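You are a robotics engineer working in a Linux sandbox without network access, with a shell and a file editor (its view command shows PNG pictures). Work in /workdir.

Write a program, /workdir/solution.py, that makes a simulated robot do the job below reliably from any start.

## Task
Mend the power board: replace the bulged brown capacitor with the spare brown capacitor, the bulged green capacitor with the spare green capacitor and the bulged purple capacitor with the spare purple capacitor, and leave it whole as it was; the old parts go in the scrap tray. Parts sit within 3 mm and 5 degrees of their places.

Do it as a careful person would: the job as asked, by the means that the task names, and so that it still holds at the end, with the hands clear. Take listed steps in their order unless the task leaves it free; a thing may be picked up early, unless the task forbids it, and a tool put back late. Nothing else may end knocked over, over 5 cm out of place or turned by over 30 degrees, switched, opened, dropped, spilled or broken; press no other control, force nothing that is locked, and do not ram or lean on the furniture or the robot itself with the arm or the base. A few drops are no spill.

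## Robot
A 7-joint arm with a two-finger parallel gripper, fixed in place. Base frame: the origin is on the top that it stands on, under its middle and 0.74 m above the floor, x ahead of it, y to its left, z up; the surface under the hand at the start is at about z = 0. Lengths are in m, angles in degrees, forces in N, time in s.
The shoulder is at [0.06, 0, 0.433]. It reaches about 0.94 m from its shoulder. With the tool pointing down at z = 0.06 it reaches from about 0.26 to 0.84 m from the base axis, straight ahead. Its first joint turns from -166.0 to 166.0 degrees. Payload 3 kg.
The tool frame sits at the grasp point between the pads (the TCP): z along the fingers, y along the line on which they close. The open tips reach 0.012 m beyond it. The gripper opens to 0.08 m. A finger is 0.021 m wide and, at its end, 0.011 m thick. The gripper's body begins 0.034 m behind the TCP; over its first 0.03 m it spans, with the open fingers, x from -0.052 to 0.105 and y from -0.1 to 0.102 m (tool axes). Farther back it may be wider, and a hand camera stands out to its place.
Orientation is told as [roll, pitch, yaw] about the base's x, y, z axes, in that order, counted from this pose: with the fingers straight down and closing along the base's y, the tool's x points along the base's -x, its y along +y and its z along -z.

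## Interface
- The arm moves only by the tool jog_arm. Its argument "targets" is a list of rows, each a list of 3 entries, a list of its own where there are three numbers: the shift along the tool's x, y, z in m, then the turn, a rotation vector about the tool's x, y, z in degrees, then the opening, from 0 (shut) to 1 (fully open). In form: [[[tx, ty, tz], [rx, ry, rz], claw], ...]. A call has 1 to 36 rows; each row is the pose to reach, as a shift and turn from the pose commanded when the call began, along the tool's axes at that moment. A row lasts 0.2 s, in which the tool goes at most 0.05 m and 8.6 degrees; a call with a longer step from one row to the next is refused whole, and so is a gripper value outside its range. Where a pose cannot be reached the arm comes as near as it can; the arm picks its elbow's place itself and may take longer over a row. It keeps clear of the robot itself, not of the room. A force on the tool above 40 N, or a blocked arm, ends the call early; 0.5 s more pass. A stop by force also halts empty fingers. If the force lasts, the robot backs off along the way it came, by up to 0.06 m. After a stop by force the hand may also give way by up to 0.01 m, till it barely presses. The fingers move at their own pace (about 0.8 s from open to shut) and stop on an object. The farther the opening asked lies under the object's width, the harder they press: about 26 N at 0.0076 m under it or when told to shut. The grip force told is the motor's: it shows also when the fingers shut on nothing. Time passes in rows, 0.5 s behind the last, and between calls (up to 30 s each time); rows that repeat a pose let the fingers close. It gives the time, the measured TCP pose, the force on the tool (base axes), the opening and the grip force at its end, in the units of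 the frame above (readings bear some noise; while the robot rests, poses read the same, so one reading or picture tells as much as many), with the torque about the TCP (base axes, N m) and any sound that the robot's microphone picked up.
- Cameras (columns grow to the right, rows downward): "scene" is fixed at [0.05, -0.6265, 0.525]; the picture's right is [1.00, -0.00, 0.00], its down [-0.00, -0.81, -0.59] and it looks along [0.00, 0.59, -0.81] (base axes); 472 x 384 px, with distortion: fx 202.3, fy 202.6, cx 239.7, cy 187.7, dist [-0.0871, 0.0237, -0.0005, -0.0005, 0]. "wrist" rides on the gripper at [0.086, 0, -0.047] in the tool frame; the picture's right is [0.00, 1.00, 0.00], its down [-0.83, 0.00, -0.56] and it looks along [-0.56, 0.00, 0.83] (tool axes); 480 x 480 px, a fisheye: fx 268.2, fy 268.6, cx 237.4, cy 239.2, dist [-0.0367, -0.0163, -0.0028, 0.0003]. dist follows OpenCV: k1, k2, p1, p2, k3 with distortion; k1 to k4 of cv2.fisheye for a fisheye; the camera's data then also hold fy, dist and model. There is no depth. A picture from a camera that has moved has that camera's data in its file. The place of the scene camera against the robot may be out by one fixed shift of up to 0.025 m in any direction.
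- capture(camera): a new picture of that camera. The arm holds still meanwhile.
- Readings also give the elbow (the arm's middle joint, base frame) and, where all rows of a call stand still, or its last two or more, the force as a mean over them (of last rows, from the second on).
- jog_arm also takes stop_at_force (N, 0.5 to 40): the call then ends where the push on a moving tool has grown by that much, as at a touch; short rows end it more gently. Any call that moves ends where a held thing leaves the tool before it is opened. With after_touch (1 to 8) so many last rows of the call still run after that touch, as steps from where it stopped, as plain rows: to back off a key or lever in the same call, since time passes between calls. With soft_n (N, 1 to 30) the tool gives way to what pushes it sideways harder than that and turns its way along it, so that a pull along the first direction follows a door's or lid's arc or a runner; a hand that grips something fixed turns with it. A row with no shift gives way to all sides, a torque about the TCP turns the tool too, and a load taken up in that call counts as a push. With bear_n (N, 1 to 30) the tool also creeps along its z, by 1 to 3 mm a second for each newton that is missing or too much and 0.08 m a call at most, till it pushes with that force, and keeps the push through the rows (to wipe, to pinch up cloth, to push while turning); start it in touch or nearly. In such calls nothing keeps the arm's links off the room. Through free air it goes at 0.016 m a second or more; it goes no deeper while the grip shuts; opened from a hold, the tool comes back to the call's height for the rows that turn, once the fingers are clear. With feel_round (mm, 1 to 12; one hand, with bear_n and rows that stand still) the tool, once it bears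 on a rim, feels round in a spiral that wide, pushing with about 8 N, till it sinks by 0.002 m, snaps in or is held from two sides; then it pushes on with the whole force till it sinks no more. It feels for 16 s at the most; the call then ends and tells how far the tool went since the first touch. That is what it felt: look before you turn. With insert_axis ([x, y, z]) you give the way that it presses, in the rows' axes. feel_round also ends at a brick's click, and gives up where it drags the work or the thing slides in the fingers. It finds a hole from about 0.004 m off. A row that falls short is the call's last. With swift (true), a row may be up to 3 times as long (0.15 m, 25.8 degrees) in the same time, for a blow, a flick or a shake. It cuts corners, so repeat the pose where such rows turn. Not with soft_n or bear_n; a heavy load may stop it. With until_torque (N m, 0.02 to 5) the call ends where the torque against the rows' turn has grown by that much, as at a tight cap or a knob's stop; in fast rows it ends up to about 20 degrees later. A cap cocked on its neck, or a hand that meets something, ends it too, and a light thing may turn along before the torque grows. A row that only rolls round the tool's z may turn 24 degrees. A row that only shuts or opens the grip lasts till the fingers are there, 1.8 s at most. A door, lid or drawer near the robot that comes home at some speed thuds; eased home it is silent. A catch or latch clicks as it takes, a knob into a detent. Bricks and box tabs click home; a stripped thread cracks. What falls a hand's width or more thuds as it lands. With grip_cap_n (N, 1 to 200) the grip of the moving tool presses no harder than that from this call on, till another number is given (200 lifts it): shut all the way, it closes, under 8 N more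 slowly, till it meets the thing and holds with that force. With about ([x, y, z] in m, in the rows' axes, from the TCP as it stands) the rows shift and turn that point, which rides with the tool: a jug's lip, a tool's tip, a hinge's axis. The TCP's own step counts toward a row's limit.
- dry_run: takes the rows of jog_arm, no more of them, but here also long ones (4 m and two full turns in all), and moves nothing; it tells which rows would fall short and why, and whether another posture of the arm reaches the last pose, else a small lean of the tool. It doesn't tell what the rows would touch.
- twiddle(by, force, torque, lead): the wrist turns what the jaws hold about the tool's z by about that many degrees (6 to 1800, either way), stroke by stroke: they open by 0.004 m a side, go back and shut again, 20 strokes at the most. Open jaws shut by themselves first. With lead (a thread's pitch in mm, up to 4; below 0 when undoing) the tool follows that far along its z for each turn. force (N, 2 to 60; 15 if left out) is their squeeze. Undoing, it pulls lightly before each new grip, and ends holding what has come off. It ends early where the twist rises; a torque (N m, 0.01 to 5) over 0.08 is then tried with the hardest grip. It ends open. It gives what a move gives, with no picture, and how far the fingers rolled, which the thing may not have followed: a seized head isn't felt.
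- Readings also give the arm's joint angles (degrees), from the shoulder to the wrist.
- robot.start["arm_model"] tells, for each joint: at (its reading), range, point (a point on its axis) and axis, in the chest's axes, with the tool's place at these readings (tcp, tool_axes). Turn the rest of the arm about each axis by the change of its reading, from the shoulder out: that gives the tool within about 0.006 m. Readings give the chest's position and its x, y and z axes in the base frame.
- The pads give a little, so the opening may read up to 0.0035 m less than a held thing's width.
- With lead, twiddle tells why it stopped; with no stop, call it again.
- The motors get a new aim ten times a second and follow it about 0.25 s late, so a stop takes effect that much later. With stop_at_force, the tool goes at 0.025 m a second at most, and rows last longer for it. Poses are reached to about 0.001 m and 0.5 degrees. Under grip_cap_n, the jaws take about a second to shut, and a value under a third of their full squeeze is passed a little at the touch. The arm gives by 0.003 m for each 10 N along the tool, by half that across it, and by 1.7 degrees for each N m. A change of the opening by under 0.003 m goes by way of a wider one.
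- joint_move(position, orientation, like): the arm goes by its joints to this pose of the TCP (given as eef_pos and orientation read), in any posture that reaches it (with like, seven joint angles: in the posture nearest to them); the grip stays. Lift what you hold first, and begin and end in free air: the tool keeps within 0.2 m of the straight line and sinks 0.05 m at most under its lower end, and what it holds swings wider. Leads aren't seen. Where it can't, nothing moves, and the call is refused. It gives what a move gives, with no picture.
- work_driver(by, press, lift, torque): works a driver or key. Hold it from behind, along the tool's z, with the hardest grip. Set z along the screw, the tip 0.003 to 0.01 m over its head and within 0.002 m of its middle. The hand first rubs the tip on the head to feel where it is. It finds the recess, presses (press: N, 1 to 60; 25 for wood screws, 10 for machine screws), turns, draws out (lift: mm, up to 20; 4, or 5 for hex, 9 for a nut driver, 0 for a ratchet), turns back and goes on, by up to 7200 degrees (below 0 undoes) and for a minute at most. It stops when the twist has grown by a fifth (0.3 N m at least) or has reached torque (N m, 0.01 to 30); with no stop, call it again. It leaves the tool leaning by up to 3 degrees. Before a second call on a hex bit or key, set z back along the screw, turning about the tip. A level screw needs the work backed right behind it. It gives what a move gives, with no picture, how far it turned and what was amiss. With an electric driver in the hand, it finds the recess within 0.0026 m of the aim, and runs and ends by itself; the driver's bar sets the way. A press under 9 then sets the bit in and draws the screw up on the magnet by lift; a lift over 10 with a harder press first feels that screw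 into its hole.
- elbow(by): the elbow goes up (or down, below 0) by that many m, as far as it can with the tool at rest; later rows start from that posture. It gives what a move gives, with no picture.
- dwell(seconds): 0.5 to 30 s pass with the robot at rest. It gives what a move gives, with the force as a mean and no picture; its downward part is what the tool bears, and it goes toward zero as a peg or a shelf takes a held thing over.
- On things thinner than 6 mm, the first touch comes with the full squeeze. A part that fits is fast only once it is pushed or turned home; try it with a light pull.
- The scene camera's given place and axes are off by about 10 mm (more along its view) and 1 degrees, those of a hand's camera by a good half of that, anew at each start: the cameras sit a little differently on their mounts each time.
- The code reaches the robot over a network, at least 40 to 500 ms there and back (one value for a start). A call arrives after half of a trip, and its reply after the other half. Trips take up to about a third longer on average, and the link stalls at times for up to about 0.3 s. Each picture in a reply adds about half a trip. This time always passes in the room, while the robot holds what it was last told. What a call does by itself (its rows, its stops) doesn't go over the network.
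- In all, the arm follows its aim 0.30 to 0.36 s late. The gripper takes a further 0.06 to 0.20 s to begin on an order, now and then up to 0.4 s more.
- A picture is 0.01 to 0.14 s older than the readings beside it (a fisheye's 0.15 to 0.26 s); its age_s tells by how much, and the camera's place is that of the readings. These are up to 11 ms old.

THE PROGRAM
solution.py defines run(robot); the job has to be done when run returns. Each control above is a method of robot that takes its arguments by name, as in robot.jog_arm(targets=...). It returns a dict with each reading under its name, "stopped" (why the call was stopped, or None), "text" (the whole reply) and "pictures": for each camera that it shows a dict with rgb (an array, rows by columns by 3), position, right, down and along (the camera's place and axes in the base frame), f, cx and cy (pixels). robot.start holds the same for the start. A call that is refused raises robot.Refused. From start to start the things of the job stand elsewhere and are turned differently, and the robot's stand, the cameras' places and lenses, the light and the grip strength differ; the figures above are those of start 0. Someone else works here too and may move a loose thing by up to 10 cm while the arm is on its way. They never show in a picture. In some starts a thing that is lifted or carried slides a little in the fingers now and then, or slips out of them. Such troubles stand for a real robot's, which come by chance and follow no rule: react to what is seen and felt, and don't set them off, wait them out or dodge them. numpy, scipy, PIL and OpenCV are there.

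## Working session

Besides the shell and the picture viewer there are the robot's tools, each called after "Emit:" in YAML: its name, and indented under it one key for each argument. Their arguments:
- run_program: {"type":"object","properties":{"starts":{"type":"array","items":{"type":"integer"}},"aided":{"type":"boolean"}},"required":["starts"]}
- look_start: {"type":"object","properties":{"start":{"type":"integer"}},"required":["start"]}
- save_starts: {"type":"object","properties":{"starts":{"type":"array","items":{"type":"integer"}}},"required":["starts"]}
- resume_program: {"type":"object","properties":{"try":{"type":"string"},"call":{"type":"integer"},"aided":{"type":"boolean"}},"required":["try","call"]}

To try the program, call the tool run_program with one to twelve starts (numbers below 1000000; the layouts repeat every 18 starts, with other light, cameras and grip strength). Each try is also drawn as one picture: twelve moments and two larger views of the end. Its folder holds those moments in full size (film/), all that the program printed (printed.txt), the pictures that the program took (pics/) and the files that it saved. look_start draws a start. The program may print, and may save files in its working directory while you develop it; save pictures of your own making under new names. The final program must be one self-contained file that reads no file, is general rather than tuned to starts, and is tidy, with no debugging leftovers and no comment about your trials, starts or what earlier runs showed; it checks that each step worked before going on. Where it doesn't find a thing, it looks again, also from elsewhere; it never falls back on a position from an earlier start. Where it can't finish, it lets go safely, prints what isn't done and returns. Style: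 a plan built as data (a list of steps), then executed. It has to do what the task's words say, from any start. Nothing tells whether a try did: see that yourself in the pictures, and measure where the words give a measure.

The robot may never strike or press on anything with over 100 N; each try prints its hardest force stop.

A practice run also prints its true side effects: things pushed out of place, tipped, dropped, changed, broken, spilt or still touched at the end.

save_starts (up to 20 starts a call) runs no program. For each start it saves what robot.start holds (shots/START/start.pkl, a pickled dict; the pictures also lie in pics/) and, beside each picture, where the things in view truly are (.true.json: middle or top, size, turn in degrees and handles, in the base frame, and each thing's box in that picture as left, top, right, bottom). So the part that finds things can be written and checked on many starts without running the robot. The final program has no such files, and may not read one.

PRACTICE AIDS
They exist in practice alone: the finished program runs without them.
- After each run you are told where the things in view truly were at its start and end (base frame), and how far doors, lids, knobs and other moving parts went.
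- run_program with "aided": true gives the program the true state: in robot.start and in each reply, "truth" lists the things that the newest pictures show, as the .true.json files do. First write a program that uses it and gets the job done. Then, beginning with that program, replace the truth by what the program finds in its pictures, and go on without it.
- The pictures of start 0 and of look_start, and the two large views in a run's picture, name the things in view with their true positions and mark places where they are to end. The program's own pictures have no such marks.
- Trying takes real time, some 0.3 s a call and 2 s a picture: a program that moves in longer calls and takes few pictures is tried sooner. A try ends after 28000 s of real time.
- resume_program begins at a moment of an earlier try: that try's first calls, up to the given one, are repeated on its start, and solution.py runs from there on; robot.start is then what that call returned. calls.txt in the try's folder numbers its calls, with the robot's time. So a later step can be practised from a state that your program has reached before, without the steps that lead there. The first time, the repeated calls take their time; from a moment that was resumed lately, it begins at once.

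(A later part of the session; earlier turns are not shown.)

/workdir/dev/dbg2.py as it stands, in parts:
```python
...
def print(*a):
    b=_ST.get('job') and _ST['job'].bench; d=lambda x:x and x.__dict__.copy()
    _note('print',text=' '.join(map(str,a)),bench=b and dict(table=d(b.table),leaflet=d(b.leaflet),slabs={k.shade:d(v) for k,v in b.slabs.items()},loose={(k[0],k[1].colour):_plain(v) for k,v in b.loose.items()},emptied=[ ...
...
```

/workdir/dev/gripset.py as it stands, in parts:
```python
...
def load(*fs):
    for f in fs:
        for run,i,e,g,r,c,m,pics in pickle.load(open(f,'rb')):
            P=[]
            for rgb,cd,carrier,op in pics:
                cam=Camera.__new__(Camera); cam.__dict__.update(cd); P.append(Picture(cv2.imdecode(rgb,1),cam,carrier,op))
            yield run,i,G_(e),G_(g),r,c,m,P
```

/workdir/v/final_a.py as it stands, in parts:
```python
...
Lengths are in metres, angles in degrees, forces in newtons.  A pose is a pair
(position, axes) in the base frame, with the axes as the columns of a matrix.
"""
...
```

Emit:
run_program:
  starts: [7002,7003,7004,7005,7006,7007,7008,7009,7010,7011,7012,7013]
  aided: false

```text
start 7002: the program ran to its end; ended at 577 s after 492 calls; force stops 0; side effects: none; picture: runs/064_start7002/film.png
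truly, at the start (base frame, m): dead power board middle [0.132, -0.31, 0.031], turned -88.0 degrees; spare brown capacitor middle [-0.025, -0.457, 0.009], turned 95.0 degrees; spare green capacitor middle [0.081, -0.522, 0.008], turned -114.0 degrees; spare purple capacitor middle [0.057, -0.653, 0.006], turned 5.0 degrees; bulged brown capacitor middle [0.095, -0.282, 0.045], turned -88.0 degrees; bulged green capacitor middle [0.136, -0.356, 0.041], turned -88.0 degrees; bulged purple capacitor middle [0.099, -0.392, 0.039], turned -88.0 degrees; scrap top [0.168, -0.542, 0.004], turned -92.0 degrees; scrap tray middle [0.168, -0.542, 0.014], turned -92.0 degrees; spares tray middle [-0.028, -0.593, 0.007], turned -105.0 degrees; repair leaflet middle [0.417, -0.479, 0.133], turned -80.0 degrees; dust blower middle [0.313, -0.735, 0.059], turned 90.0 degrees; orange plug middle [0.328, -0.216, 0.009], turned -90.0 degrees; dusting brush middle [0.383, -0.73, 0.065], turned 90.0 degrees
truly, at the end (base frame, m): dead power board middle [0.132, -0.31, 0.031], turned -88.0 degrees; spare brown capacitor middle [0.095, -0.282, 0.043], turned -88.0 degrees; spare green capacitor middle [0.136, -0.356, 0.04], turned -88.0 degrees; spare purple capacitor middle [0.099, -0.392, 0.038], turned -88.0 degrees; bulged brown capacitor middle [0.177, -0.577, 0.013], turned -149.0 degrees; bulged green capacitor middle [0.17, -0.532, 0.012], turned -104.0 degrees; bulged purple capacitor middle [0.176, -0.501, 0.01], turned 17.0 degrees; scrap top [0.167, -0.542, 0.004], turned -92.0 degrees; scrap tray middle [0.167, -0.542, 0.014], turned -92.0 degrees; orange plug middle [0.328, -0.216, 0.009], turned -90.0 degrees; red plug middle [0.328, -0.181, 0.009], turned -90.0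 degrees; spares tray middle [-0.028, -0.593, 0.007], turned -105.0 degrees; repair leaflet middle [0.417, -0.479, 0.133], turned -80.0 degrees; purple plug middle [0.328, -0.146, 0.009], turned -90.0 degrees; pink plug middle [0.328, -0.111, 0.009], turned -90.0 degrees; white plug middle [0.328, -0.076, 0.009], turned -90.0 degrees
Done: find the board, the trays and the leaflet
Done: measure the board and find the bulged capacitors
Done: find the spare brown capacitor
Done: find the spare green capacitor
Done: find the spare purple capacitor
Done: put the bulged brown capacitor in the scrap tray
Done: seat the spare brown capacitor
Done: put the bulged green capacitor in the scrap tray
the fingers are empty
the spare green capacitor has slipped out of the fingers
the spare green capacitor is no longer where it was
Done: seat the spare green capacitor
Done: put the bulged purple capacitor in the scrap tray
Done: seat the spare purple capacitor
Done: check the mended board

start 7003: the program ran to its end; ended at 662 s after 487 calls; force stops 0; side effects: none; picture: runs/064_start7003/film.png
truly, at the start (base frame, m): dead power board middle [0.276, 0.129, 0.031], turned 22.0 degrees; spare brown capacitor middle [0.607, 0.282, 0.009], turned -49.0 degrees; spare green capacitor middle [0.524, 0.257, 0.008], turned 29.0 degrees; spare purple capacitor middle [0.587, 0.34, 0.006], turned -93.0 degrees; bulged brown capacitor middle [0.262, 0.084, 0.045], turned 22.0 degrees; bulged green capacitor middle [0.318, 0.148, 0.041], turned 22.0 degrees; bulged purple capacitor middle [0.364, 0.125, 0.039], turned 22.0 degrees; scrap top [0.418, 0.411, 0.004], turned 36.0 degrees; repair leaflet middle [0.169, 0.516, 0.133], turned 40.0 degrees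; orange plug middle [0.027, 0.279, 0.009], turned 45.0 degrees; red plug middle [0.002, 0.254, 0.009], turned 45.0 degrees; orange lead middle [-0.053, 0.358, 0.006]; scrap tray middle [0.418, 0.411, 0.014], turned 36.0 degrees; purple plug middle [-0.023, 0.229, 0.009], turned 45.0 degrees; red lead middle [-0.078, 0.334, 0.006]; dusting brush middle [0.351, 0.681, 0.065], turned -135.0 degrees
truly, at the end (base frame, m): dead power board middle [0.276, 0.128, 0.031], turned 22.0 degrees; spare brown capacitor middle [0.262, 0.084, 0.043], turned 22.0 degrees; spare green capacitor middle [0.318, 0.147, 0.04], turned 22.0 degrees; spare purple capacitor middle [0.364, 0.124, 0.038], turned 22.0 degrees; bulged brown capacitor middle [0.385, 0.407, 0.013], turned -104.0 degrees; bulged green capacitor middle [0.435, 0.395, 0.012], turned -16.0 degrees; bulged purple capacitor middle [0.436, 0.449, 0.01], turned 24.0 degrees; scrap top [0.418, 0.411, 0.004], turned 36.0 degrees; spares tray middle [0.47, 0.282, 0.007], turned 47.0 degrees; scrap tray middle [0.418, 0.411, 0.014], turned 36.0 degrees; orange plug middle [0.027, 0.279, 0.009], turned 45.0 degrees; red plug middle [0.002, 0.254, 0.009], turned 45.0 degrees; repair leaflet middle [0.169, 0.516, 0.133], turned 40.0 degrees
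Done: find the board, the trays and the leaflet
Done: measure the board and find the bulged capacitors
Done: find the spare brown capacitor
Done: find the spare green capacitor
Done: find the spare purple capacitor
Done: put the bulged brown capacitor in the scrap tray
Done: seat the spare brown capacitor
Done: put the bulged green capacitor in the scrap tray
Done: seat the spare green capacitor
Done: put the bulged purple capacitor in the scrap tray
Done: seat the spare purple capacitor
Done: check the mended board

start 7004: the program ran to its end; ended at 616 s after 485 calls; force stops 0; side effects: none; picture: runs/064_start7004/film.png
truly, at the start (base frame, m): dead power board middle [0.304, -0.003, 0.031], turned -19.0 degrees; spare brown capacitor middle [0.698, -0.089, 0.009], turned 180.0 degrees; spare green capacitor middle [0.484, -0.149, 0.023], turned -55.0 degrees; spare purple capacitor middle [0.632, -0.053, 0.006], turned -173.0 degrees; bulged brown capacitor middle [0.264, -0.028, 0.045], turned -19.0 degrees; bulged green capacitor middle [0.349, -0.016, 0.041], turned -19.0 degrees; bulged purple capacitor middle [0.368, -0.063, 0.039], turned -19.0 degrees; scrap top [0.57, 0.069, 0.004], turned -24.0 degrees; repair leaflet middle [0.472, 0.301, 0.133], turned -5.0 degrees; orange plug middle [0.216, 0.228, 0.009], turned 0.0 degrees; orange lead middle [0.216, 0.341, 0.006]; red plug middle [0.181, 0.228, 0.009], turned 0.0 degrees; red lead middle [0.181, 0.341, 0.006]; purple plug middle [0.146, 0.228, 0.009], turned 0.0 degrees; purple lead middle [0.146, 0.341, 0.006]; scrap tray middle [0.57, 0.069, 0.014], turned -24.0 degrees
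truly, at the end (base frame, m): dead power board middle [0.304, -0.003, 0.031], turned -19.0 degrees; spare brown capacitor middle [0.264, -0.028, 0.043], turned -19.0 degrees; spare green capacitor middle [0.349, -0.017, 0.04], turned -19.0 degrees; spare purple capacitor middle [0.368, -0.063, 0.038], turned -19.0 degrees; bulged brown capacitor middle [0.577, 0.084, 0.013], turned -148.0 degrees; bulged green capacitor middle [0.516, 0.065, 0.012], turned 119.0 degrees; bulged purple capacitor middle [0.584, 0.048, 0.01], turned 70.0 degrees; scrap top [0.57, 0.069, 0.004], turned -24.0 degrees; scrap tray middle [0.57, 0.069, 0.014], turned -24.0 degrees; spares tray middle [0.553, -0.134, 0.007], turned 7.0 degrees; orange plug middle [0.216, 0.228, 0.009], turned 0.0 degrees; red plug middle [0.181, 0.228, 0.009], turned 0.0 degrees; repair leaflet middle [0.472, 0.301, 0.133], turned -5.0 degrees; purple plug middle [0.146, 0.228, 0.009], turned 0.0 degrees; pink plug middle [0.111, 0.228, 0.009], turned 0.0 degrees; orange lead middle [0.216, 0.341, 0.006]
Done: find the board, the trays and the leaflet
Done: measure the board and find the bulged capacitors
Done: find the spare brown capacitor
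Done: find the spare green capacitor
Done: find the spare purple capacitor
Done: put the bulged brown capacitor in the scrap tray
Done: seat the spare brown capacitor
Done: put the bulged green capacitor in the scrap tray
Done: seat the spare green capacitor
Done: put the bulged purple capacitor in the scrap tray
Done: seat the spare purple capacitor
Done: check the mended board

start 7005: the program ran to its end; ended at 888 s after 569 calls; force stops 0; side effects: none; picture: runs/064_start7005/film.png
truly, at the start (base frame, m): dead power board middle [0.233, -0.183, 0.031], turned -46.0 degrees; spare brown capacitor middle [0.2, -0.361, 0.009], turned -30.0 degrees; spare green capacitor middle [0.034, -0.301, 0.008], turned 129.0 degrees; spare purple capacitor middle [0.276, -0.518, 0.006], turned 17.0 degrees; bulged brown capacitor middle [0.186, -0.186, 0.045], turned -46.0 degrees; bulged green capacitor middle [0.267, -0.215, 0.041], turned -46.0 degrees; bulged purple capacitor middle [0.263, -0.265, 0.039], turned -46.0 degrees; scrap top [0.417, -0.323, 0.004], turned -49.0 degrees; scrap tray middle [0.417, -0.323, 0.014], turned -49.0 degrees; repair leaflet middle [0.505, -0.105, 0.133], turned -49.0 degrees; spares tray middle [0.339, -0.46, 0.007], turned -48.0 degrees; dust blower middle [0.635, -0.334, 0.059], turned 135.0 degrees; dusting brush middle [0.681, -0.281, 0.065], turned 135.0 degrees; swab tube middle [0.684, -0.383, 0.047], turned -45.0 degrees; screen spray middle [0.73, -0.33, 0.062], turned -45.0 degrees
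truly, at the end (base frame, m): dead power board middle [0.233, -0.183, 0.031], turned -46.0 degrees; spare brown capacitor middle [0.187, -0.186, 0.043], turned -46.0 degrees; spare green capacitor middle [0.267, -0.215, 0.04], turned -46.0 degrees; spare purple capacitor middle [0.263, -0.265, 0.038], turned -46.0 degrees; bulged brown capacitor middle [0.433, -0.325, 0.013], turned -105.0 degrees; bulged green capacitor middle [0.371, -0.312, 0.012], turned 121.0 degrees; bulged purple capacitor middle [0.412, -0.29, 0.01], turned -111.0 degrees; scrap top [0.417, -0.323, 0.004], turned -49.0 degrees; scrap tray middle [0.417, -0.323, 0.014], turned -49.0 degrees; repair leaflet middle [0.505, -0.105, 0.133], turned -49.0 degrees; orange plug middle [0.279, 0.044, 0.009], turned -45.0 degrees; spares tray middle [0.34, -0.46, 0.007], turned -47.0 degrees; red plug middle [0.254, 0.069, 0.009], turned -45.0 degrees; purple plug middle [0.229, 0.093, 0.009], turned -45.0 degrees; pink plug middle [0.204, 0.118, 0.009], turned -45.0 degrees; orange lead middle [0.359, 0.124, 0.006]
Done: find the board, the trays and the leaflet
the arm was stopped on its way
Done: measure the board and find the bulged capacitors
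Done: find the spare brown capacitor
Done: find the spare green capacitor
Done: find the spare purple capacitor
Done: put the bulged brown capacitor in the scrap tray
Done: seat the spare brown capacitor
Done: put the bulged green capacitor in the scrap tray
the fingers are empty
the spare green capacitor has slipped out of the fingers
Done: seat the spare green capacitor
Done: put the bulged purple capacitor in the scrap tray
Done: seat the spare purple capacitor
Done: check the mended board

start 7006: the program ran to its end; ended at 561 s after 481 calls; force stops 0; side effects: none; picture: runs/064_start7006/film.png
truly, at the start (base frame, m): dead power board middle [0.304, -0.046, 0.031], turned 8.0 degrees; spare brown capacitor middle [0.464, 0.087, 0.009], turned -92.0 degrees; spare green capacitor middle [0.538, -0.181, 0.008], turned -151.0 degrees; spare purple capacitor middle [0.458, -0.186, 0.006], turned 157.0 degrees; bulged brown capacitor middle [0.279, -0.085, 0.045], turned 8.0 degrees; bulged green capacitor middle [0.349, -0.038, 0.041], turned 8.0 degrees; bulged purple capacitor middle [0.388, -0.071, 0.039], turned 8.0 degrees; scrap top [0.569, 0.054, 0.004], turned -1.0 degrees; repair leaflet middle [0.478, 0.262, 0.133], turned 8.0 degrees; dusting brush middle [0.73, 0.283, 0.065], turned 180.0 degrees; dust blower middle [0.735, 0.213, 0.059], turned 180.0 degrees; scrap tray middle [0.569, 0.054, 0.014], turned -1.0 degrees; screen spray middle [0.8, 0.283, 0.062], turned 0.0 degrees; swab tube middle [0.805, 0.213, 0.047], turned 0.0 degrees; orange plug middle [0.216, 0.228, 0.009], turned 0.0 degrees; orange lead middle [0.216, 0.341, 0.006]
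truly, at the end (base frame, m): dead power board middle [0.304, -0.046, 0.031], turned 8.0 degrees; spare brown capacitor middle [0.278, -0.086, 0.043], turned 8.0 degrees; spare green capacitor middle [0.349, -0.038, 0.04], turned 8.0 degrees; spare purple capacitor middle [0.388, -0.071, 0.038], turned 8.0 degrees; bulged brown capacitor middle [0.544, 0.069, 0.013], turned -152.0 degrees; bulged green capacitor middle [0.575, 0.051, 0.012], turned -151.0 degrees; bulged purple capacitor middle [0.608, 0.07, 0.01], turned -31.0 degrees; scrap top [0.568, 0.054, 0.004], turned -1.0 degrees; scrap tray middle [0.568, 0.054, 0.014], turned -1.0 degrees; spares tray middle [0.603, -0.078, 0.007], turned 4.0 degrees; repair leaflet middle [0.478, 0.262, 0.133], turned 8.0 degrees; orange plug middle [0.216, 0.228, 0.009], turned 0.0 degrees; red plug middle [0.181, 0.228, 0.009], turned 0.0 degrees; purple plug middle [0.146, 0.228, 0.009], turned 0.0 degrees; pink plug middle [0.111, 0.228, 0.009], turned 0.0 degrees
Done: find the board, the trays and the leaflet
Done: measure the board and find the bulged capacitors
Done: find the spare brown capacitor
Done: find the spare green capacitor
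Done: find the spare purple capacitor
Done: put the bulged brown capacitor in the scrap tray
Done: seat the spare brown capacitor
Done: put the bulged green capacitor in the scrap tray
Done: seat the spare green capacitor
Done: put the bulged purple capacitor in the scrap tray
Done: seat the spare purple capacitor
Done: check the mended board

start 7007: the program ran to its end; ended at 579 s after 483 calls; force stops 0; side effects: none; picture: runs/064_start7007/film.png
truly, at the start (base frame, m): dead power board middle [0.297, 0.108, 0.031], turned -24.0 degrees; spare brown capacitor middle [0.459, -0.021, 0.009], turned -19.0 degrees; spare green capacitor middle [0.724, 0.064, 0.008], turned 37.0 degrees; spare purple capacitor middle [0.422, -0.048, 0.006], turned -91.0 degrees; bulged brown capacitor middle [0.255, 0.087, 0.045], turned -24.0 degrees; bulged green capacitor middle [0.34, 0.091, 0.041], turned -24.0 degrees; bulged purple capacitor middle [0.356, 0.043, 0.039], turned -24.0 degrees; scrap top [0.589, 0.175, 0.004], turned -9.0 degrees; spares tray middle [0.562, 0.012, 0.007], turned 5.0 degrees; scrap tray middle [0.589, 0.175, 0.014], turned -9.0 degrees; repair leaflet middle [0.475, 0.38, 0.133], turned 5.0 degrees; dust blower middle [0.735, 0.313, 0.059], turned -180.0 degrees
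truly, at the end (base frame, m): dead power board middle [0.297, 0.108, 0.031], turned -24.0 degrees; spare brown capacitor middle [0.255, 0.087, 0.043], turned -24.0 degrees; spare green capacitor middle [0.34, 0.091, 0.04], turned -24.0 degrees; spare purple capacitor middle [0.356, 0.043, 0.038], turned -23.0 degrees; scrap top [0.589, 0.176, 0.004], turned -9.0 degrees; spares tray middle [0.562, 0.012, 0.007], turned 5.0 degrees; orange plug middle [0.216, 0.328, 0.009], turned 0.0 degrees; scrap tray middle [0.589, 0.176, 0.014], turned -9.0 degrees; repair leaflet middle [0.475, 0.38, 0.133], turned 5.0 degrees; red plug middle [0.181, 0.328, 0.009], turned 0.0 degrees; purple plug middle [0.146, 0.328, 0.009], turned 0.0 degrees; pink plug middle [0.111, 0.328, 0.009], turned 0.0 degrees; white plug middle [0.076, 0.328, 0.009], turned 0.0 degrees; orange lead middle [0.216, 0.441, 0.006]; green plug middle [0.041, 0.328, 0.009], turned 0.0 degrees; red lead middle [0.181, 0.441, 0.006]
Done: find the board, the trays and the leaflet
Done: measure the board and find the bulged capacitors
Done: find the spare brown capacitor
Done: find the spare green capacitor
Done: find the spare purple capacitor
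Done: put the bulged brown capacitor in the scrap tray
Done: seat the spare brown capacitor
Done: put the bulged green capacitor in the scrap tray
Done: seat the spare green capacitor
Done: put the bulged purple capacitor in the scrap tray
Done: seat the spare purple capacitor
Done: check the mended board

start 7008: the program ran to its end; ended at 535 s after 486 calls; force stops 0; side effects: none; picture: runs/064_start7008/film.png
truly, at the start (base frame, m): dead power board middle [0.328, 0.121, 0.031], turned -22.0 degrees; spare brown capacitor middle [0.579, 0.07, 0.009], turned -22.0 degrees; spare green capacitor middle [0.619, -0.068, 0.008], turned 172.0 degrees; spare purple capacitor middle [0.391, -0.031, 0.006], turned -15.0 degrees; bulged brown capacitor middle [0.286, 0.099, 0.045], turned -22.0 degrees; bulged green capacitor middle [0.371, 0.106, 0.041], turned -22.0 degrees; bulged purple capacitor middle [0.389, 0.058, 0.039], turned -22.0 degrees; scrap top [0.599, 0.162, 0.004], turned 2.0 degrees; repair leaflet middle [0.483, 0.386, 0.133], turned 4.0 degrees; scrap tray middle [0.599, 0.162, 0.014], turned 2.0 degrees; dust blower middle [0.735, 0.313, 0.059], turned -180.0 degrees; dusting brush middle [0.73, 0.383, 0.065], turned 180.0 degrees; spares tray middle [0.555, 0.003, 0.007], turned 0.0 degrees; swab tube middle [0.805, 0.313, 0.047], turned 0.0 degrees; screen spray middle [0.8, 0.383, 0.062], turned 0.0 degrees
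truly, at the end (base frame, m): dead power board middle [0.328, 0.121, 0.031], turned -22.0 degrees; spare brown capacitor middle [0.287, 0.099, 0.043], turned -22.0 degrees; spare green capacitor middle [0.371, 0.106, 0.04], turned -22.0 degrees; spare purple capacitor middle [0.388, 0.058, 0.038], turned -22.0 degrees; bulged brown capacitor middle [0.576, 0.144, 0.013], turned 166.0 degrees; bulged green capacitor middle [0.625, 0.158, 0.012], turned -149.0 degrees; bulged purple capacitor middle [0.567, 0.182, 0.01], turned -28.0 degrees; scrap top [0.599, 0.162, 0.004], turned 2.0 degrees; spares tray middle [0.555, 0.003, 0.007], turned 0.0 degrees; scrap tray middle [0.599, 0.162, 0.014], turned 2.0 degrees; repair leaflet middle [0.483, 0.386, 0.133], turned 4.0 degrees; orange plug middle [0.216, 0.328, 0.009], turned 0.0 degrees; red plug middle [0.181, 0.328, 0.009], turned 0.0 degrees; purple plug middle [0.146, 0.328, 0.009], turned 0.0 degrees; pink plug middle [0.111, 0.328, 0.009], turned 0.0 degrees; orange lead middle [0.216, 0.441, 0.006]
Done: find the board, the trays and the leaflet
Done: measure the board and find the bulged capacitors
Done: find the spare brown capacitor
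Done: find the spare green capacitor
Done: find the spare purple capacitor
Done: put the bulged brown capacitor in the scrap tray
Done: seat the spare brown capacitor
Done: put the bulged green capacitor in the scrap tray
Done: seat the spare green capacitor
Done: put the bulged purple capacitor in the scrap tray
Done: seat the spare purple capacitor
Done: check the mended board

start 7009: the program ran to its end; ended at 673 s after 468 calls; force stops 0; side effects: none; picture: runs/064_start7009/film.png
truly, at the start (base frame, m): dead power board middle [0.298, 0.02, 0.031], turned -13.0 degrees; spare brown capacitor middle [0.697, -0.048, 0.009], turned -95.0 degrees; spare green capacitor middle [0.68, -0.182, 0.008], turned -118.0 degrees; bulged brown capacitor middle [0.26, -0.008, 0.045], turned -13.0 degrees; bulged green capacitor middle [0.343, 0.012, 0.041], turned -13.0 degrees; bulged purple capacitor middle [0.368, -0.033, 0.039], turned -13.0 degrees; scrap top [0.526, 0.048, 0.004], turned 13.0 degrees; spares tray middle [0.525, -0.096, 0.007], turned -2.0 degrees
truly, at the end (base frame, m): dead power board middle [0.298, 0.02, 0.031], turned -13.0 degrees; spare brown capacitor middle [0.261, -0.008, 0.043], turned -13.0 degrees; spare green capacitor middle [0.343, 0.012, 0.04], turned -13.0 degrees; spare purple capacitor middle [0.368, -0.033, 0.038], turned -13.0 degrees; bulged brown capacitor middle [0.518, 0.016, 0.013], turned 74.0 degrees; bulged green capacitor middle [0.53, 0.093, 0.012], turned -79.0 degrees; scrap top [0.527, 0.048, 0.004], turned 13.0 degrees; scrap tray middle [0.527, 0.048, 0.014], turned 13.0 degrees; spares tray middle [0.525, -0.098, 0.007], turned -2.0 degrees; repair leaflet middle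 [0.472, 0.282, 0.133], turned 6.0 degrees; orange plug middle [0.216, 0.228, 0.009], turned 0.0 degrees; red plug middle [0.181, 0.228, 0.009], turned 0.0 degrees; purple plug middle [0.146, 0.228, 0.009], turned 0.0 degrees; pink plug middle [0.111, 0.228, 0.009], turned 0.0 degrees; orange lead middle [0.216, 0.341, 0.006]; red lead middle [0.181, 0.341, 0.006]
Done: find the board, the trays and the leaflet
Done: measure the board and find the bulged capacitors
Done: find the spare brown capacitor
Done: find the spare green capacitor
Done: find the spare purple capacitor
Done: put the bulged brown capacitor in the scrap tray
Done: seat the spare brown capacitor
Done: put the bulged green capacitor in the scrap tray
Done: seat the spare green capacitor
Done: put the bulged purple capacitor in the scrap tray
Done: seat the spare purple capacitor
Done: check the mended board

start 7010: the program ran to its end; ended at 479 s after 423 calls; force stops 0; side effects: none; picture: runs/064_start7010/film.png
truly, at the start (base frame, m): dead power board middle [0.31, 0.024, 0.031], turned 34.0 degrees; spare brown capacitor middle [0.586, -0.118, 0.009], turned -59.0 degrees; spare green capacitor middle [0.531, -0.127, 0.008], turned -117.0 degrees; spare purple capacitor middle [0.709, -0.033, 0.007], turned 149.0 degrees; bulged brown capacitor middle [0.305, -0.022, 0.045], turned 34.0 degrees; bulged green capacitor middle [0.348, 0.051, 0.041], turned 34.0 degrees; bulged purple capacitor middle [0.397, 0.038, 0.039], turned 34.0 degrees; scrap top [0.569, 0.096, 0.004], turned 7.0 degrees; scrap tray middle [0.569, 0.096, 0.014], turned 7.0 degrees; spares tray middle [0.574, -0.042, 0.007], turned 4.0 degrees; repair leaflet middle [0.472, 0.327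, 0.133], turned -4.0 degrees; dust blower middle [0.735, 0.263, 0.059], turned 180.0 degrees; dusting brush middle [0.73, 0.333, 0.065], turned 180.0 degrees
truly, at the end (base frame, m): dead power board middle [0.31, 0.024, 0.031], turned 34.0 degrees; spare brown capacitor middle [0.305, -0.023, 0.043], turned 34.0 degrees; spare green capacitor middle [0.347, 0.051, 0.04], turned 34.0 degrees; spare purple capacitor middle [0.397, 0.038, 0.038], turned 34.0 degrees; bulged brown capacitor middle [0.527, 0.084, 0.013], turned -60.0 degrees; bulged green capacitor middle [0.604, 0.104, 0.012], turned -147.0 degrees; bulged purple capacitor middle [0.565, 0.097, 0.01], turned -47.0 degrees; scrap top [0.564, 0.096, 0.004], turned 7.0 degrees; scrap tray middle [0.564, 0.096, 0.014], turned 7.0 degrees; spares tray middle [0.574, -0.042, 0.007], turned 4.0 degrees; repair leaflet middle [0.472, 0.327, 0.133], turned -4.0 degrees; orange plug middle [0.216, 0.278, 0.009], turned 0.0 degrees; red plug middle [0.181, 0.278, 0.009], turned 0.0 degrees; purple plug middle [0.146, 0.278, 0.009], turned 0.0 degrees; pink plug middle [0.111, 0.278, 0.009], turned 0.0 degrees; orange lead middle [0.216, 0.391, 0.006]
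Done: find the board, the trays and the leaflet
Done: measure the board and find the bulged capacitors
Done: find the spare brown capacitor
Done: find the spare green capacitor
Done: find the spare purple capacitor
Done: put the bulged brown capacitor in the scrap tray
Done: seat the spare brown capacitor
Done: put the bulged green capacitor in the scrap tray
Done: seat the spare green capacitor
Done: put the bulged purple capacitor in the scrap tray
Done: seat the spare purple capacitor
Done: check the mended board

start 7011: the program ran to its end; ended at 486 s after 428 calls; force stops 0; side effects: none; picture: runs/064_start7011/film.png
truly, at the start (base frame, m): dead power board middle [0.3, 0.088, 0.031], turned -4.0 degrees; spare brown capacitor middle [0.506, 0.004, 0.009], turned -36.0 degrees; spare green capacitor middle [0.576, 0.041, 0.023], turned -70.0 degrees; spare purple capacitor middle [0.457, -0.017, 0.006], turned -90.0 degrees; bulged brown capacitor middle [0.267, 0.054, 0.045], turned -4.0 degrees; bulged green capacitor middle [0.346, 0.086, 0.041], turned -4.0 degrees; bulged purple capacitor middle [0.377, 0.046, 0.039], turned -4.0 degrees; scrap top [0.525, 0.175, 0.004], turned 0.0 degrees; repair leaflet middle [0.481, 0.37, 0.133], turned -5.0 degrees; scrap tray middle [0.525, 0.175, 0.014], turned 0.0 degrees; dust blower middle [0.735, 0.313, 0.059], turned -180.0 degrees; dusting brush middle [0.73, 0.383, 0.065], turned 180.0 degrees; spares tray middle [0.607, 0.006, 0.007], turned 2.0 degrees; swab tube middle [0.805, 0.313, 0.047], turned 0.0 degrees; screen spray middle [0.8, 0.383, 0.062], turned 0.0 degrees
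truly, at the end (base frame, m): dead power board middle [0.3, 0.088, 0.031], turned -4.0 degrees; spare brown capacitor middle [0.268, 0.054, 0.043], turned -4.0 degrees; spare green capacitor middle [0.346, 0.086, 0.04], turned -4.0 degrees; spare purple capacitor middle [0.378, 0.046, 0.038], turned -4.0 degrees; bulged brown capacitor middle [0.494, 0.165, 0.013], turned -59.0 degrees; bulged green capacitor middle [0.551, 0.207, 0.012], turned 123.0 degrees; bulged purple capacitor middle [0.584, 0.16, 0.01], turned 146.0 degrees; scrap top [0.525, 0.175, 0.004], turned 0.0 degrees; scrap tray middle [0.525, 0.175, 0.014], turned 0.0 degrees; repair leaflet middle [0.481, 0.37, 0.133], turned -5.0 degrees; orange plug middle [0.216, 0.328, 0.009], turned 0.0 degrees; red plug middle [0.181, 0.328, 0.009], turned 0.0 degrees; spares tray middle [0.609, 0.007, 0.007], turned 2.0 degrees; purple plug middle [0.146, 0.328, 0.009], turned 0.0 degrees; pink plug middle [0.111, 0.328, 0.009], turned 0.0 degrees; white plug middle [0.076, 0.328, 0.009], turned 0.0 degrees
Done: find the board, the trays and the leaflet
Done: measure the board and find the bulged capacitors
Done: find the spare brown capacitor
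Done: find the spare green capacitor
Done: find the spare purple capacitor
Done: put the bulged brown capacitor in the scrap tray
Done: seat the spare brown capacitor
Done: put the bulged green capacitor in the scrap tray
Done: seat the spare green capacitor
Done: put the bulged purple capacitor in the scrap tray
Done: seat the spare purple capacitor
Done: check the mended board

start 7012: the program ran to its end; ended at 520 s after 482 calls; force stops 0; side effects: none; picture: runs/064_start7012/film.png
truly, at the start (base frame, m): dead power board middle [0.321, 0.029, 0.031], turned 22.0 degrees; spare brown capacitor middle [0.526, -0.162, 0.009], turned -85.0 degrees; spare green capacitor middle [0.69, -0.095, 0.008], turned -149.0 degrees; spare purple capacitor middle [0.771, -0.044, 0.007], turned -45.0 degrees; bulged brown capacitor middle [0.306, -0.015, 0.045], turned 22.0 degrees; bulged green capacitor middle [0.363, 0.048, 0.041], turned 22.0 degrees; bulged purple capacitor middle [0.409, 0.025, 0.039], turned 22.0 degrees; scrap top [0.598, 0.024, 0.004], turned 168.0 degrees; spares tray middle [0.555, -0.097, 0.007], turned 0.0 degrees; scrap tray middle [0.598, 0.024, 0.014], turned 168.0 degrees; repair leaflet middle [0.482, 0.296, 0.133], turned -7.0 degrees
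truly, at the end (base frame, m): dead power board middle [0.321, 0.029, 0.031], turned 22.0 degrees; spare brown capacitor middle [0.306, -0.015, 0.043], turned 22.0 degrees; spare green capacitor middle [0.363, 0.048, 0.04], turned 22.0 degrees; spare purple capacitor middle [0.409, 0.025, 0.038], turned 22.0 degrees; scrap top [0.598, 0.024, 0.004], turned 168.0 degrees; spares tray middle [0.555, -0.097, 0.007], turned 0.0 degrees; scrap tray middle [0.598, 0.024, 0.014], turned 168.0 degrees; repair leaflet middle [0.482, 0.296, 0.133], turned -7.0 degrees; orange plug middle [0.216, 0.228, 0.009], turned 0.0 degrees; red plug middle [0.181, 0.228, 0.009], turned 0.0 degrees; purple plug middle [0.146, 0.228, 0.009], turned 0.0 degrees; pink plug middle [0.111, 0.228, 0.009], turned 0.0 degrees; orange lead middle [0.216, 0.341, 0.006]; red lead middle [0.181, 0.341, 0.006]; purple lead middle [0.146, 0.341, 0.006]; pink lead middle [0.111, 0.341, 0.006]
Done: find the board, the trays and the leaflet
Done: measure the board and find the bulged capacitors
Done: find the spare brown capacitor
Done: find the spare green capacitor
Done: find the spare purple capacitor
Done: put the bulged brown capacitor in the scrap tray
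Done: seat the spare brown capacitor
Done: put the bulged green capacitor in the scrap tray
Done: seat the spare green capacitor
Done: put the bulged purple capacitor in the scrap tray
Done: seat the spare purple capacitor
Done: check the mended board

start 7013: the program ran to its end; ended at 518 s after 480 calls; force stops 0; side effects: none; picture: runs/064_start7013/film.png
truly, at the start (base frame, m): dead power board middle [0.319, 0.103, 0.031], turned -24.0 degrees; spare brown capacitor middle [0.697, 0.046, 0.009], turned 122.0 degrees; spare green capacitor middle [0.669, -0.078, 0.008], turned 161.0 degrees; spare purple capacitor middle [0.348, -0.066, 0.006], turned 156.0 degrees; bulged brown capacitor middle [0.277, 0.082, 0.045], turned -24.0 degrees; bulged green capacitor middle [0.361, 0.087, 0.041], turned -24.0 degrees; bulged purple capacitor middle [0.378, 0.038, 0.039], turned -24.0 degrees; scrap top [0.591, 0.143, 0.004], turned -19.0 degrees; repair leaflet middle [0.471, 0.385, 0.133], turned 1.0 degrees; scrap tray middle [0.591, 0.143, 0.014], turned -19.0 degrees; dust blower middle [0.735, 0.313, 0.059], turned -180.0 degrees; dusting brush middle [0.73, 0.383, 0.065], turned 180.0 degrees; spares tray middle [0.552, -0.025, 0.007], turned -1.0 degrees; swab tube middle [0.805, 0.313, 0.047], turned 0.0 degrees; screen spray middle [0.8, 0.383, 0.062], turned 0.0 degrees
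truly, at the end (base frame, m): dead power board middle [0.319, 0.103, 0.031], turned -23.0 degrees; spare brown capacitor middle [0.277, 0.082, 0.043], turned -23.0 degrees; spare green capacitor middle [0.361, 0.087, 0.04], turned -23.0 degrees; spare purple capacitor middle [0.377, 0.038, 0.038], turned -24.0 degrees; bulged brown capacitor middle [0.574, 0.134, 0.013], turned 120.0 degrees; bulged purple capacitor middle [0.556, 0.156, 0.01], turned -33.0 degrees; scrap top [0.591, 0.143, 0.004], turned -19.0 degrees; spares tray middle [0.552, -0.024, 0.007], turned -1.0 degrees; scrap tray middle [0.591, 0.143, 0.014], turned -19.0 degrees; repair leaflet middle [0.471, 0.385, 0.133], turned 1.0 degrees; orange plug middle [0.216, 0.328, 0.009], turned 0.0 degrees; red plug middle [0.181, 0.328, 0.009], turned 0.0 degrees; purple plug middle [0.146, 0.328, 0.009], turned 0.0 degrees; pink plug middle [0.111, 0.328, 0.009], turned 0.0 degrees; white plug middle [0.076, 0.328, 0.009], turned 0.0 degrees; orange lead middle [0.216, 0.441, 0.006]
Done: find the board, the trays and the leaflet
Done: measure the board and find the bulged capacitors
Done: find the spare brown capacitor
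Done: find the spare green capacitor
Done: find the spare purple capacitor
Done: put the bulged brown capacitor in the scrap tray
Done: seat the spare brown capacitor
Done: put the bulged green capacitor in the scrap tray
Done: seat the spare green capacitor
Done: put the bulged purple capacitor in the scrap tray
Done: seat the spare purple capacitor
Done: check the mended board
```

```bash
cd /workdir/runs; for s in 7007 7009 7012 7013; do ls 064_start$s 064_start$s/film | head -40; ls 064_start$s/pics | tail -8; done
```

```text
064_start7007:
calls.txt
film
film.png
pics
printed.txt
solution.py

064_start7007/film:
00_0s.png
01_20s.png
02_56s.png
03_80s.png
04_103s.png
05_146s.png
06_182s.png
07_254s.png
08_318s.png
09_396s.png
10_546s.png
11_579s.png
513_wrist.json
513_wrist.png
518_wrist.json
518_wrist.png
523_wrist.json
523_wrist.png
530_wrist.json
530_wrist.png
064_start7009:
calls.txt
film
film.png
pics
printed.txt
solution.py

064_start7009/film:
00_0s.png
01_19s.png
02_59s.png
03_85s.png
04_124s.png
05_159s.png
06_228s.png
07_283s.png
08_392s.png
09_484s.png
10_631s.png
11_673s.png
500_wrist.json
500_wrist.png
504_wrist.json
504_wrist.png
509_wrist.json
509_wrist.png
516_wrist.json
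516_wrist.png
064_start7012:
calls.txt
film
film.png
pics
printed.txt
solution.py

064_start7012/film:
00_0s.png
01_20s.png
02_50s.png
03_75s.png
04_98s.png
05_124s.png
06_169s.png
07_211s.png
08_263s.png
09_327s.png
10_424s.png
11_520s.png
512_wrist.json
512_wrist.png
517_wrist.json
517_wrist.png
522_wrist.json
522_wrist.png
526_wrist.json
526_wrist.png
064_start7013:
calls.txt
film
film.png
pics
printed.txt
solution.py

064_start7013/film:
00_0s.png
01_20s.png
02_44s.png
03_78s.png
04_101s.png
05_126s.png
06_160s.png
07_202s.png
08_250s.png
09_347s.png
10_430s.png
11_518s.png
509_wrist.json
509_wrist.png
513_wrist.json
513_wrist.png
519_wrist.json
519_wrist.png
525_wrist.json
525_wrist.png
```

View /workdir/runs/064_start7007/film.png

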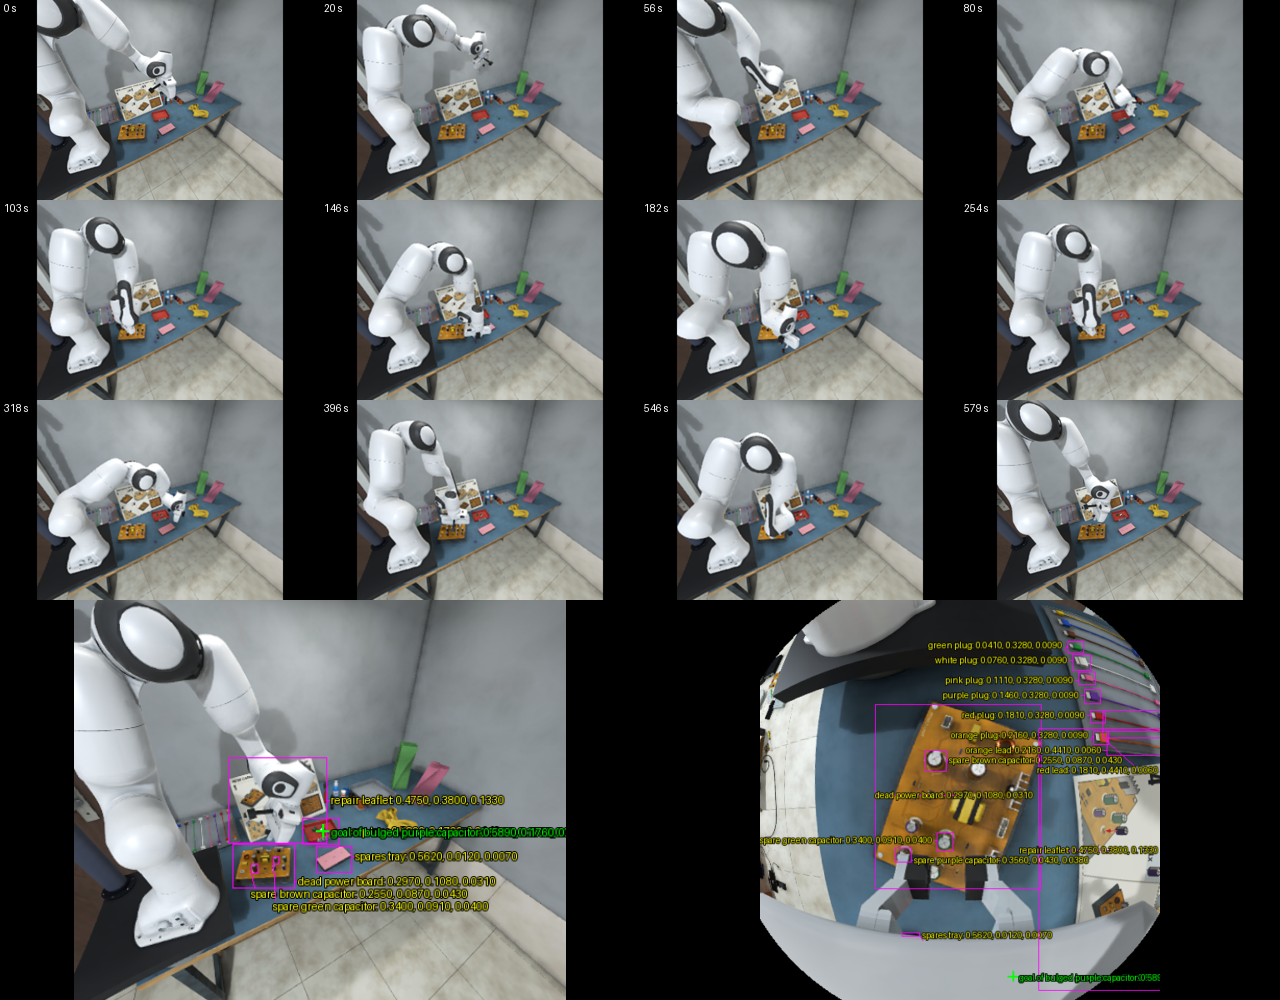

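```bash
cd /workdir && cat > dev/trayview.py <<'EOF'
import sys, glob, json, re, numpy as np, cv2
# usage: trayview.py out.png RUN:x,y ...
tiles=[]
for a in sys.argv[2:]:
    run,xy=a.split(':'); P=np.array([*map(float,xy.split(',')),0.01])
    best=None
    for j in sorted(glob.glob(f'runs/{run}/pics/*_wrist.json'))[-14:]:
        d=json.load(open(j))
        try:
            pos=np.array(d['position']);R=np.array([d['right'],d['down'],d['along']])
        except Exception as e:
            print(d.keys()); raise
        q=R@(P-pos); th=np.arctan2(np.hypot(q[0],q[1]),q[2])
        uv=np.array([d['cx'],d['cy']])+d['f']*th*q[:2]/np.hypot(q[0],q[1])
        if th<0.6 and uv[1]<330: best=(j,uv,np.linalg.norm(q))
    j,uv,dist=best
    im=cv2.imread(j.replace('.json','.png')); r=int(268*0.1/dist)+10
    im=cv2.copyMakeBorder(im,200,200,200,200,0); u,v=(uv+200).astype(int)
    t=cv2.resize(im[v-r:v+r,u-r:u+r],(400,400),interpolation=cv2.INTER_CUBIC)
    cv2.putText(t,run[4:]+' '+j.split('/')[-1][:3],(5,20),0,0.6,(0,255,255),2); tiles.append(t)
while len(tiles)%4: tiles.append(np.zeros_like(tiles[0]))
cv2.imwrite(sys.argv[1],np.vstack([np.hstack(tiles[i:i+4]) for i in range(0,len(tiles),4)]))
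EOF
python dev/trayview.py /tmp/trays.png 064_start7007:0.589,0.176 064_start7009:0.527,0.048 064_start7012:0.598,0.024 064_start7013:0.591,0.143
```

```text
Traceback (most recent call last):
  File "/workdir/dev/trayview.py", line 16, in <module>
    j,uv,dist=best
    ^^^^^^^^^
TypeError: cannot unpack non-iterable NoneType object
```

View /tmp/trays.png

```text
The path /tmp/trays.png does not exist. Please provide a valid path.
```

```bash
cd /workdir && sed -i 's/\[-14:\]//' dev/trayview.py && python dev/trayview.py /tmp/trays.png 064_start7007:0.589,0.176 064_start7009:0.527,0.048 064_start7012:0.598,0.024 064_start7013:0.591,0.143; grep -n "def check_board" -A32 solution.py; grep -n "def scrap\|def discard\|def put_in" solution.py
```

```text
1971:    def check_board(self):
1972-        pictures = self.eyes.board_views(CHECK_VIEWS)
1973-        if not pictures:
1974-            raise Setback("the board cannot be seen")
1975-        self.require_in_place(BOARD, pictures[-1])
1976-        for kind in KINDS:
1977-            if all(self.new_top(kind, picture) is None for picture in pictures):
1978-                raise Setback(f"the new {kind.colour} capacitor does not look seated")
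1979-
1980-    def withdraw(self):
1981-        self.arm.jog(at_height(self.arm.position, max(self.arm.position[2], 0.15)))
1982-
1983-
1984-# --------------------------------------------------------------------------- the plan
1985-
1986-TRIES = 12
1987-
1988-
1989-def stages_for(kind):
1990-    return [
1991-        (f"put the bulged {kind.colour} capacitor in the scrap tray", [Job.take_out_old, Job.scrap_old], (kind,)),
1992-        (f"seat the spare {kind.colour} capacitor",
1993-         [Job.take_spare, Job.stand_spare_up, Job.turn_spare_for_socket, Job.seat_spare, Job.check_polarity], (kind,)),
1994-    ]
1995-
1996-
1997-PLAN = [  # what a stage is for, its steps and their arguments; after a setback a stage begins again
1998-    ("find the board, the trays and the leaflet", [Job.look_over_table], ()),
1999-    ("measure the board and find the bulged capacitors", [Job.calibrate_camera], ()),
2000-    *((f"find the spare {kind.colour} capacitor", [Job.find_spare], (kind,)) for kind in KINDS),
2001-    *(stage for kind in KINDS for stage in stages_for(kind)),
2002-    ("check the mended board", [Job.check_board, Job.withdraw], ()),
2003-]
1734:    def scrap_old(self, kind):
```

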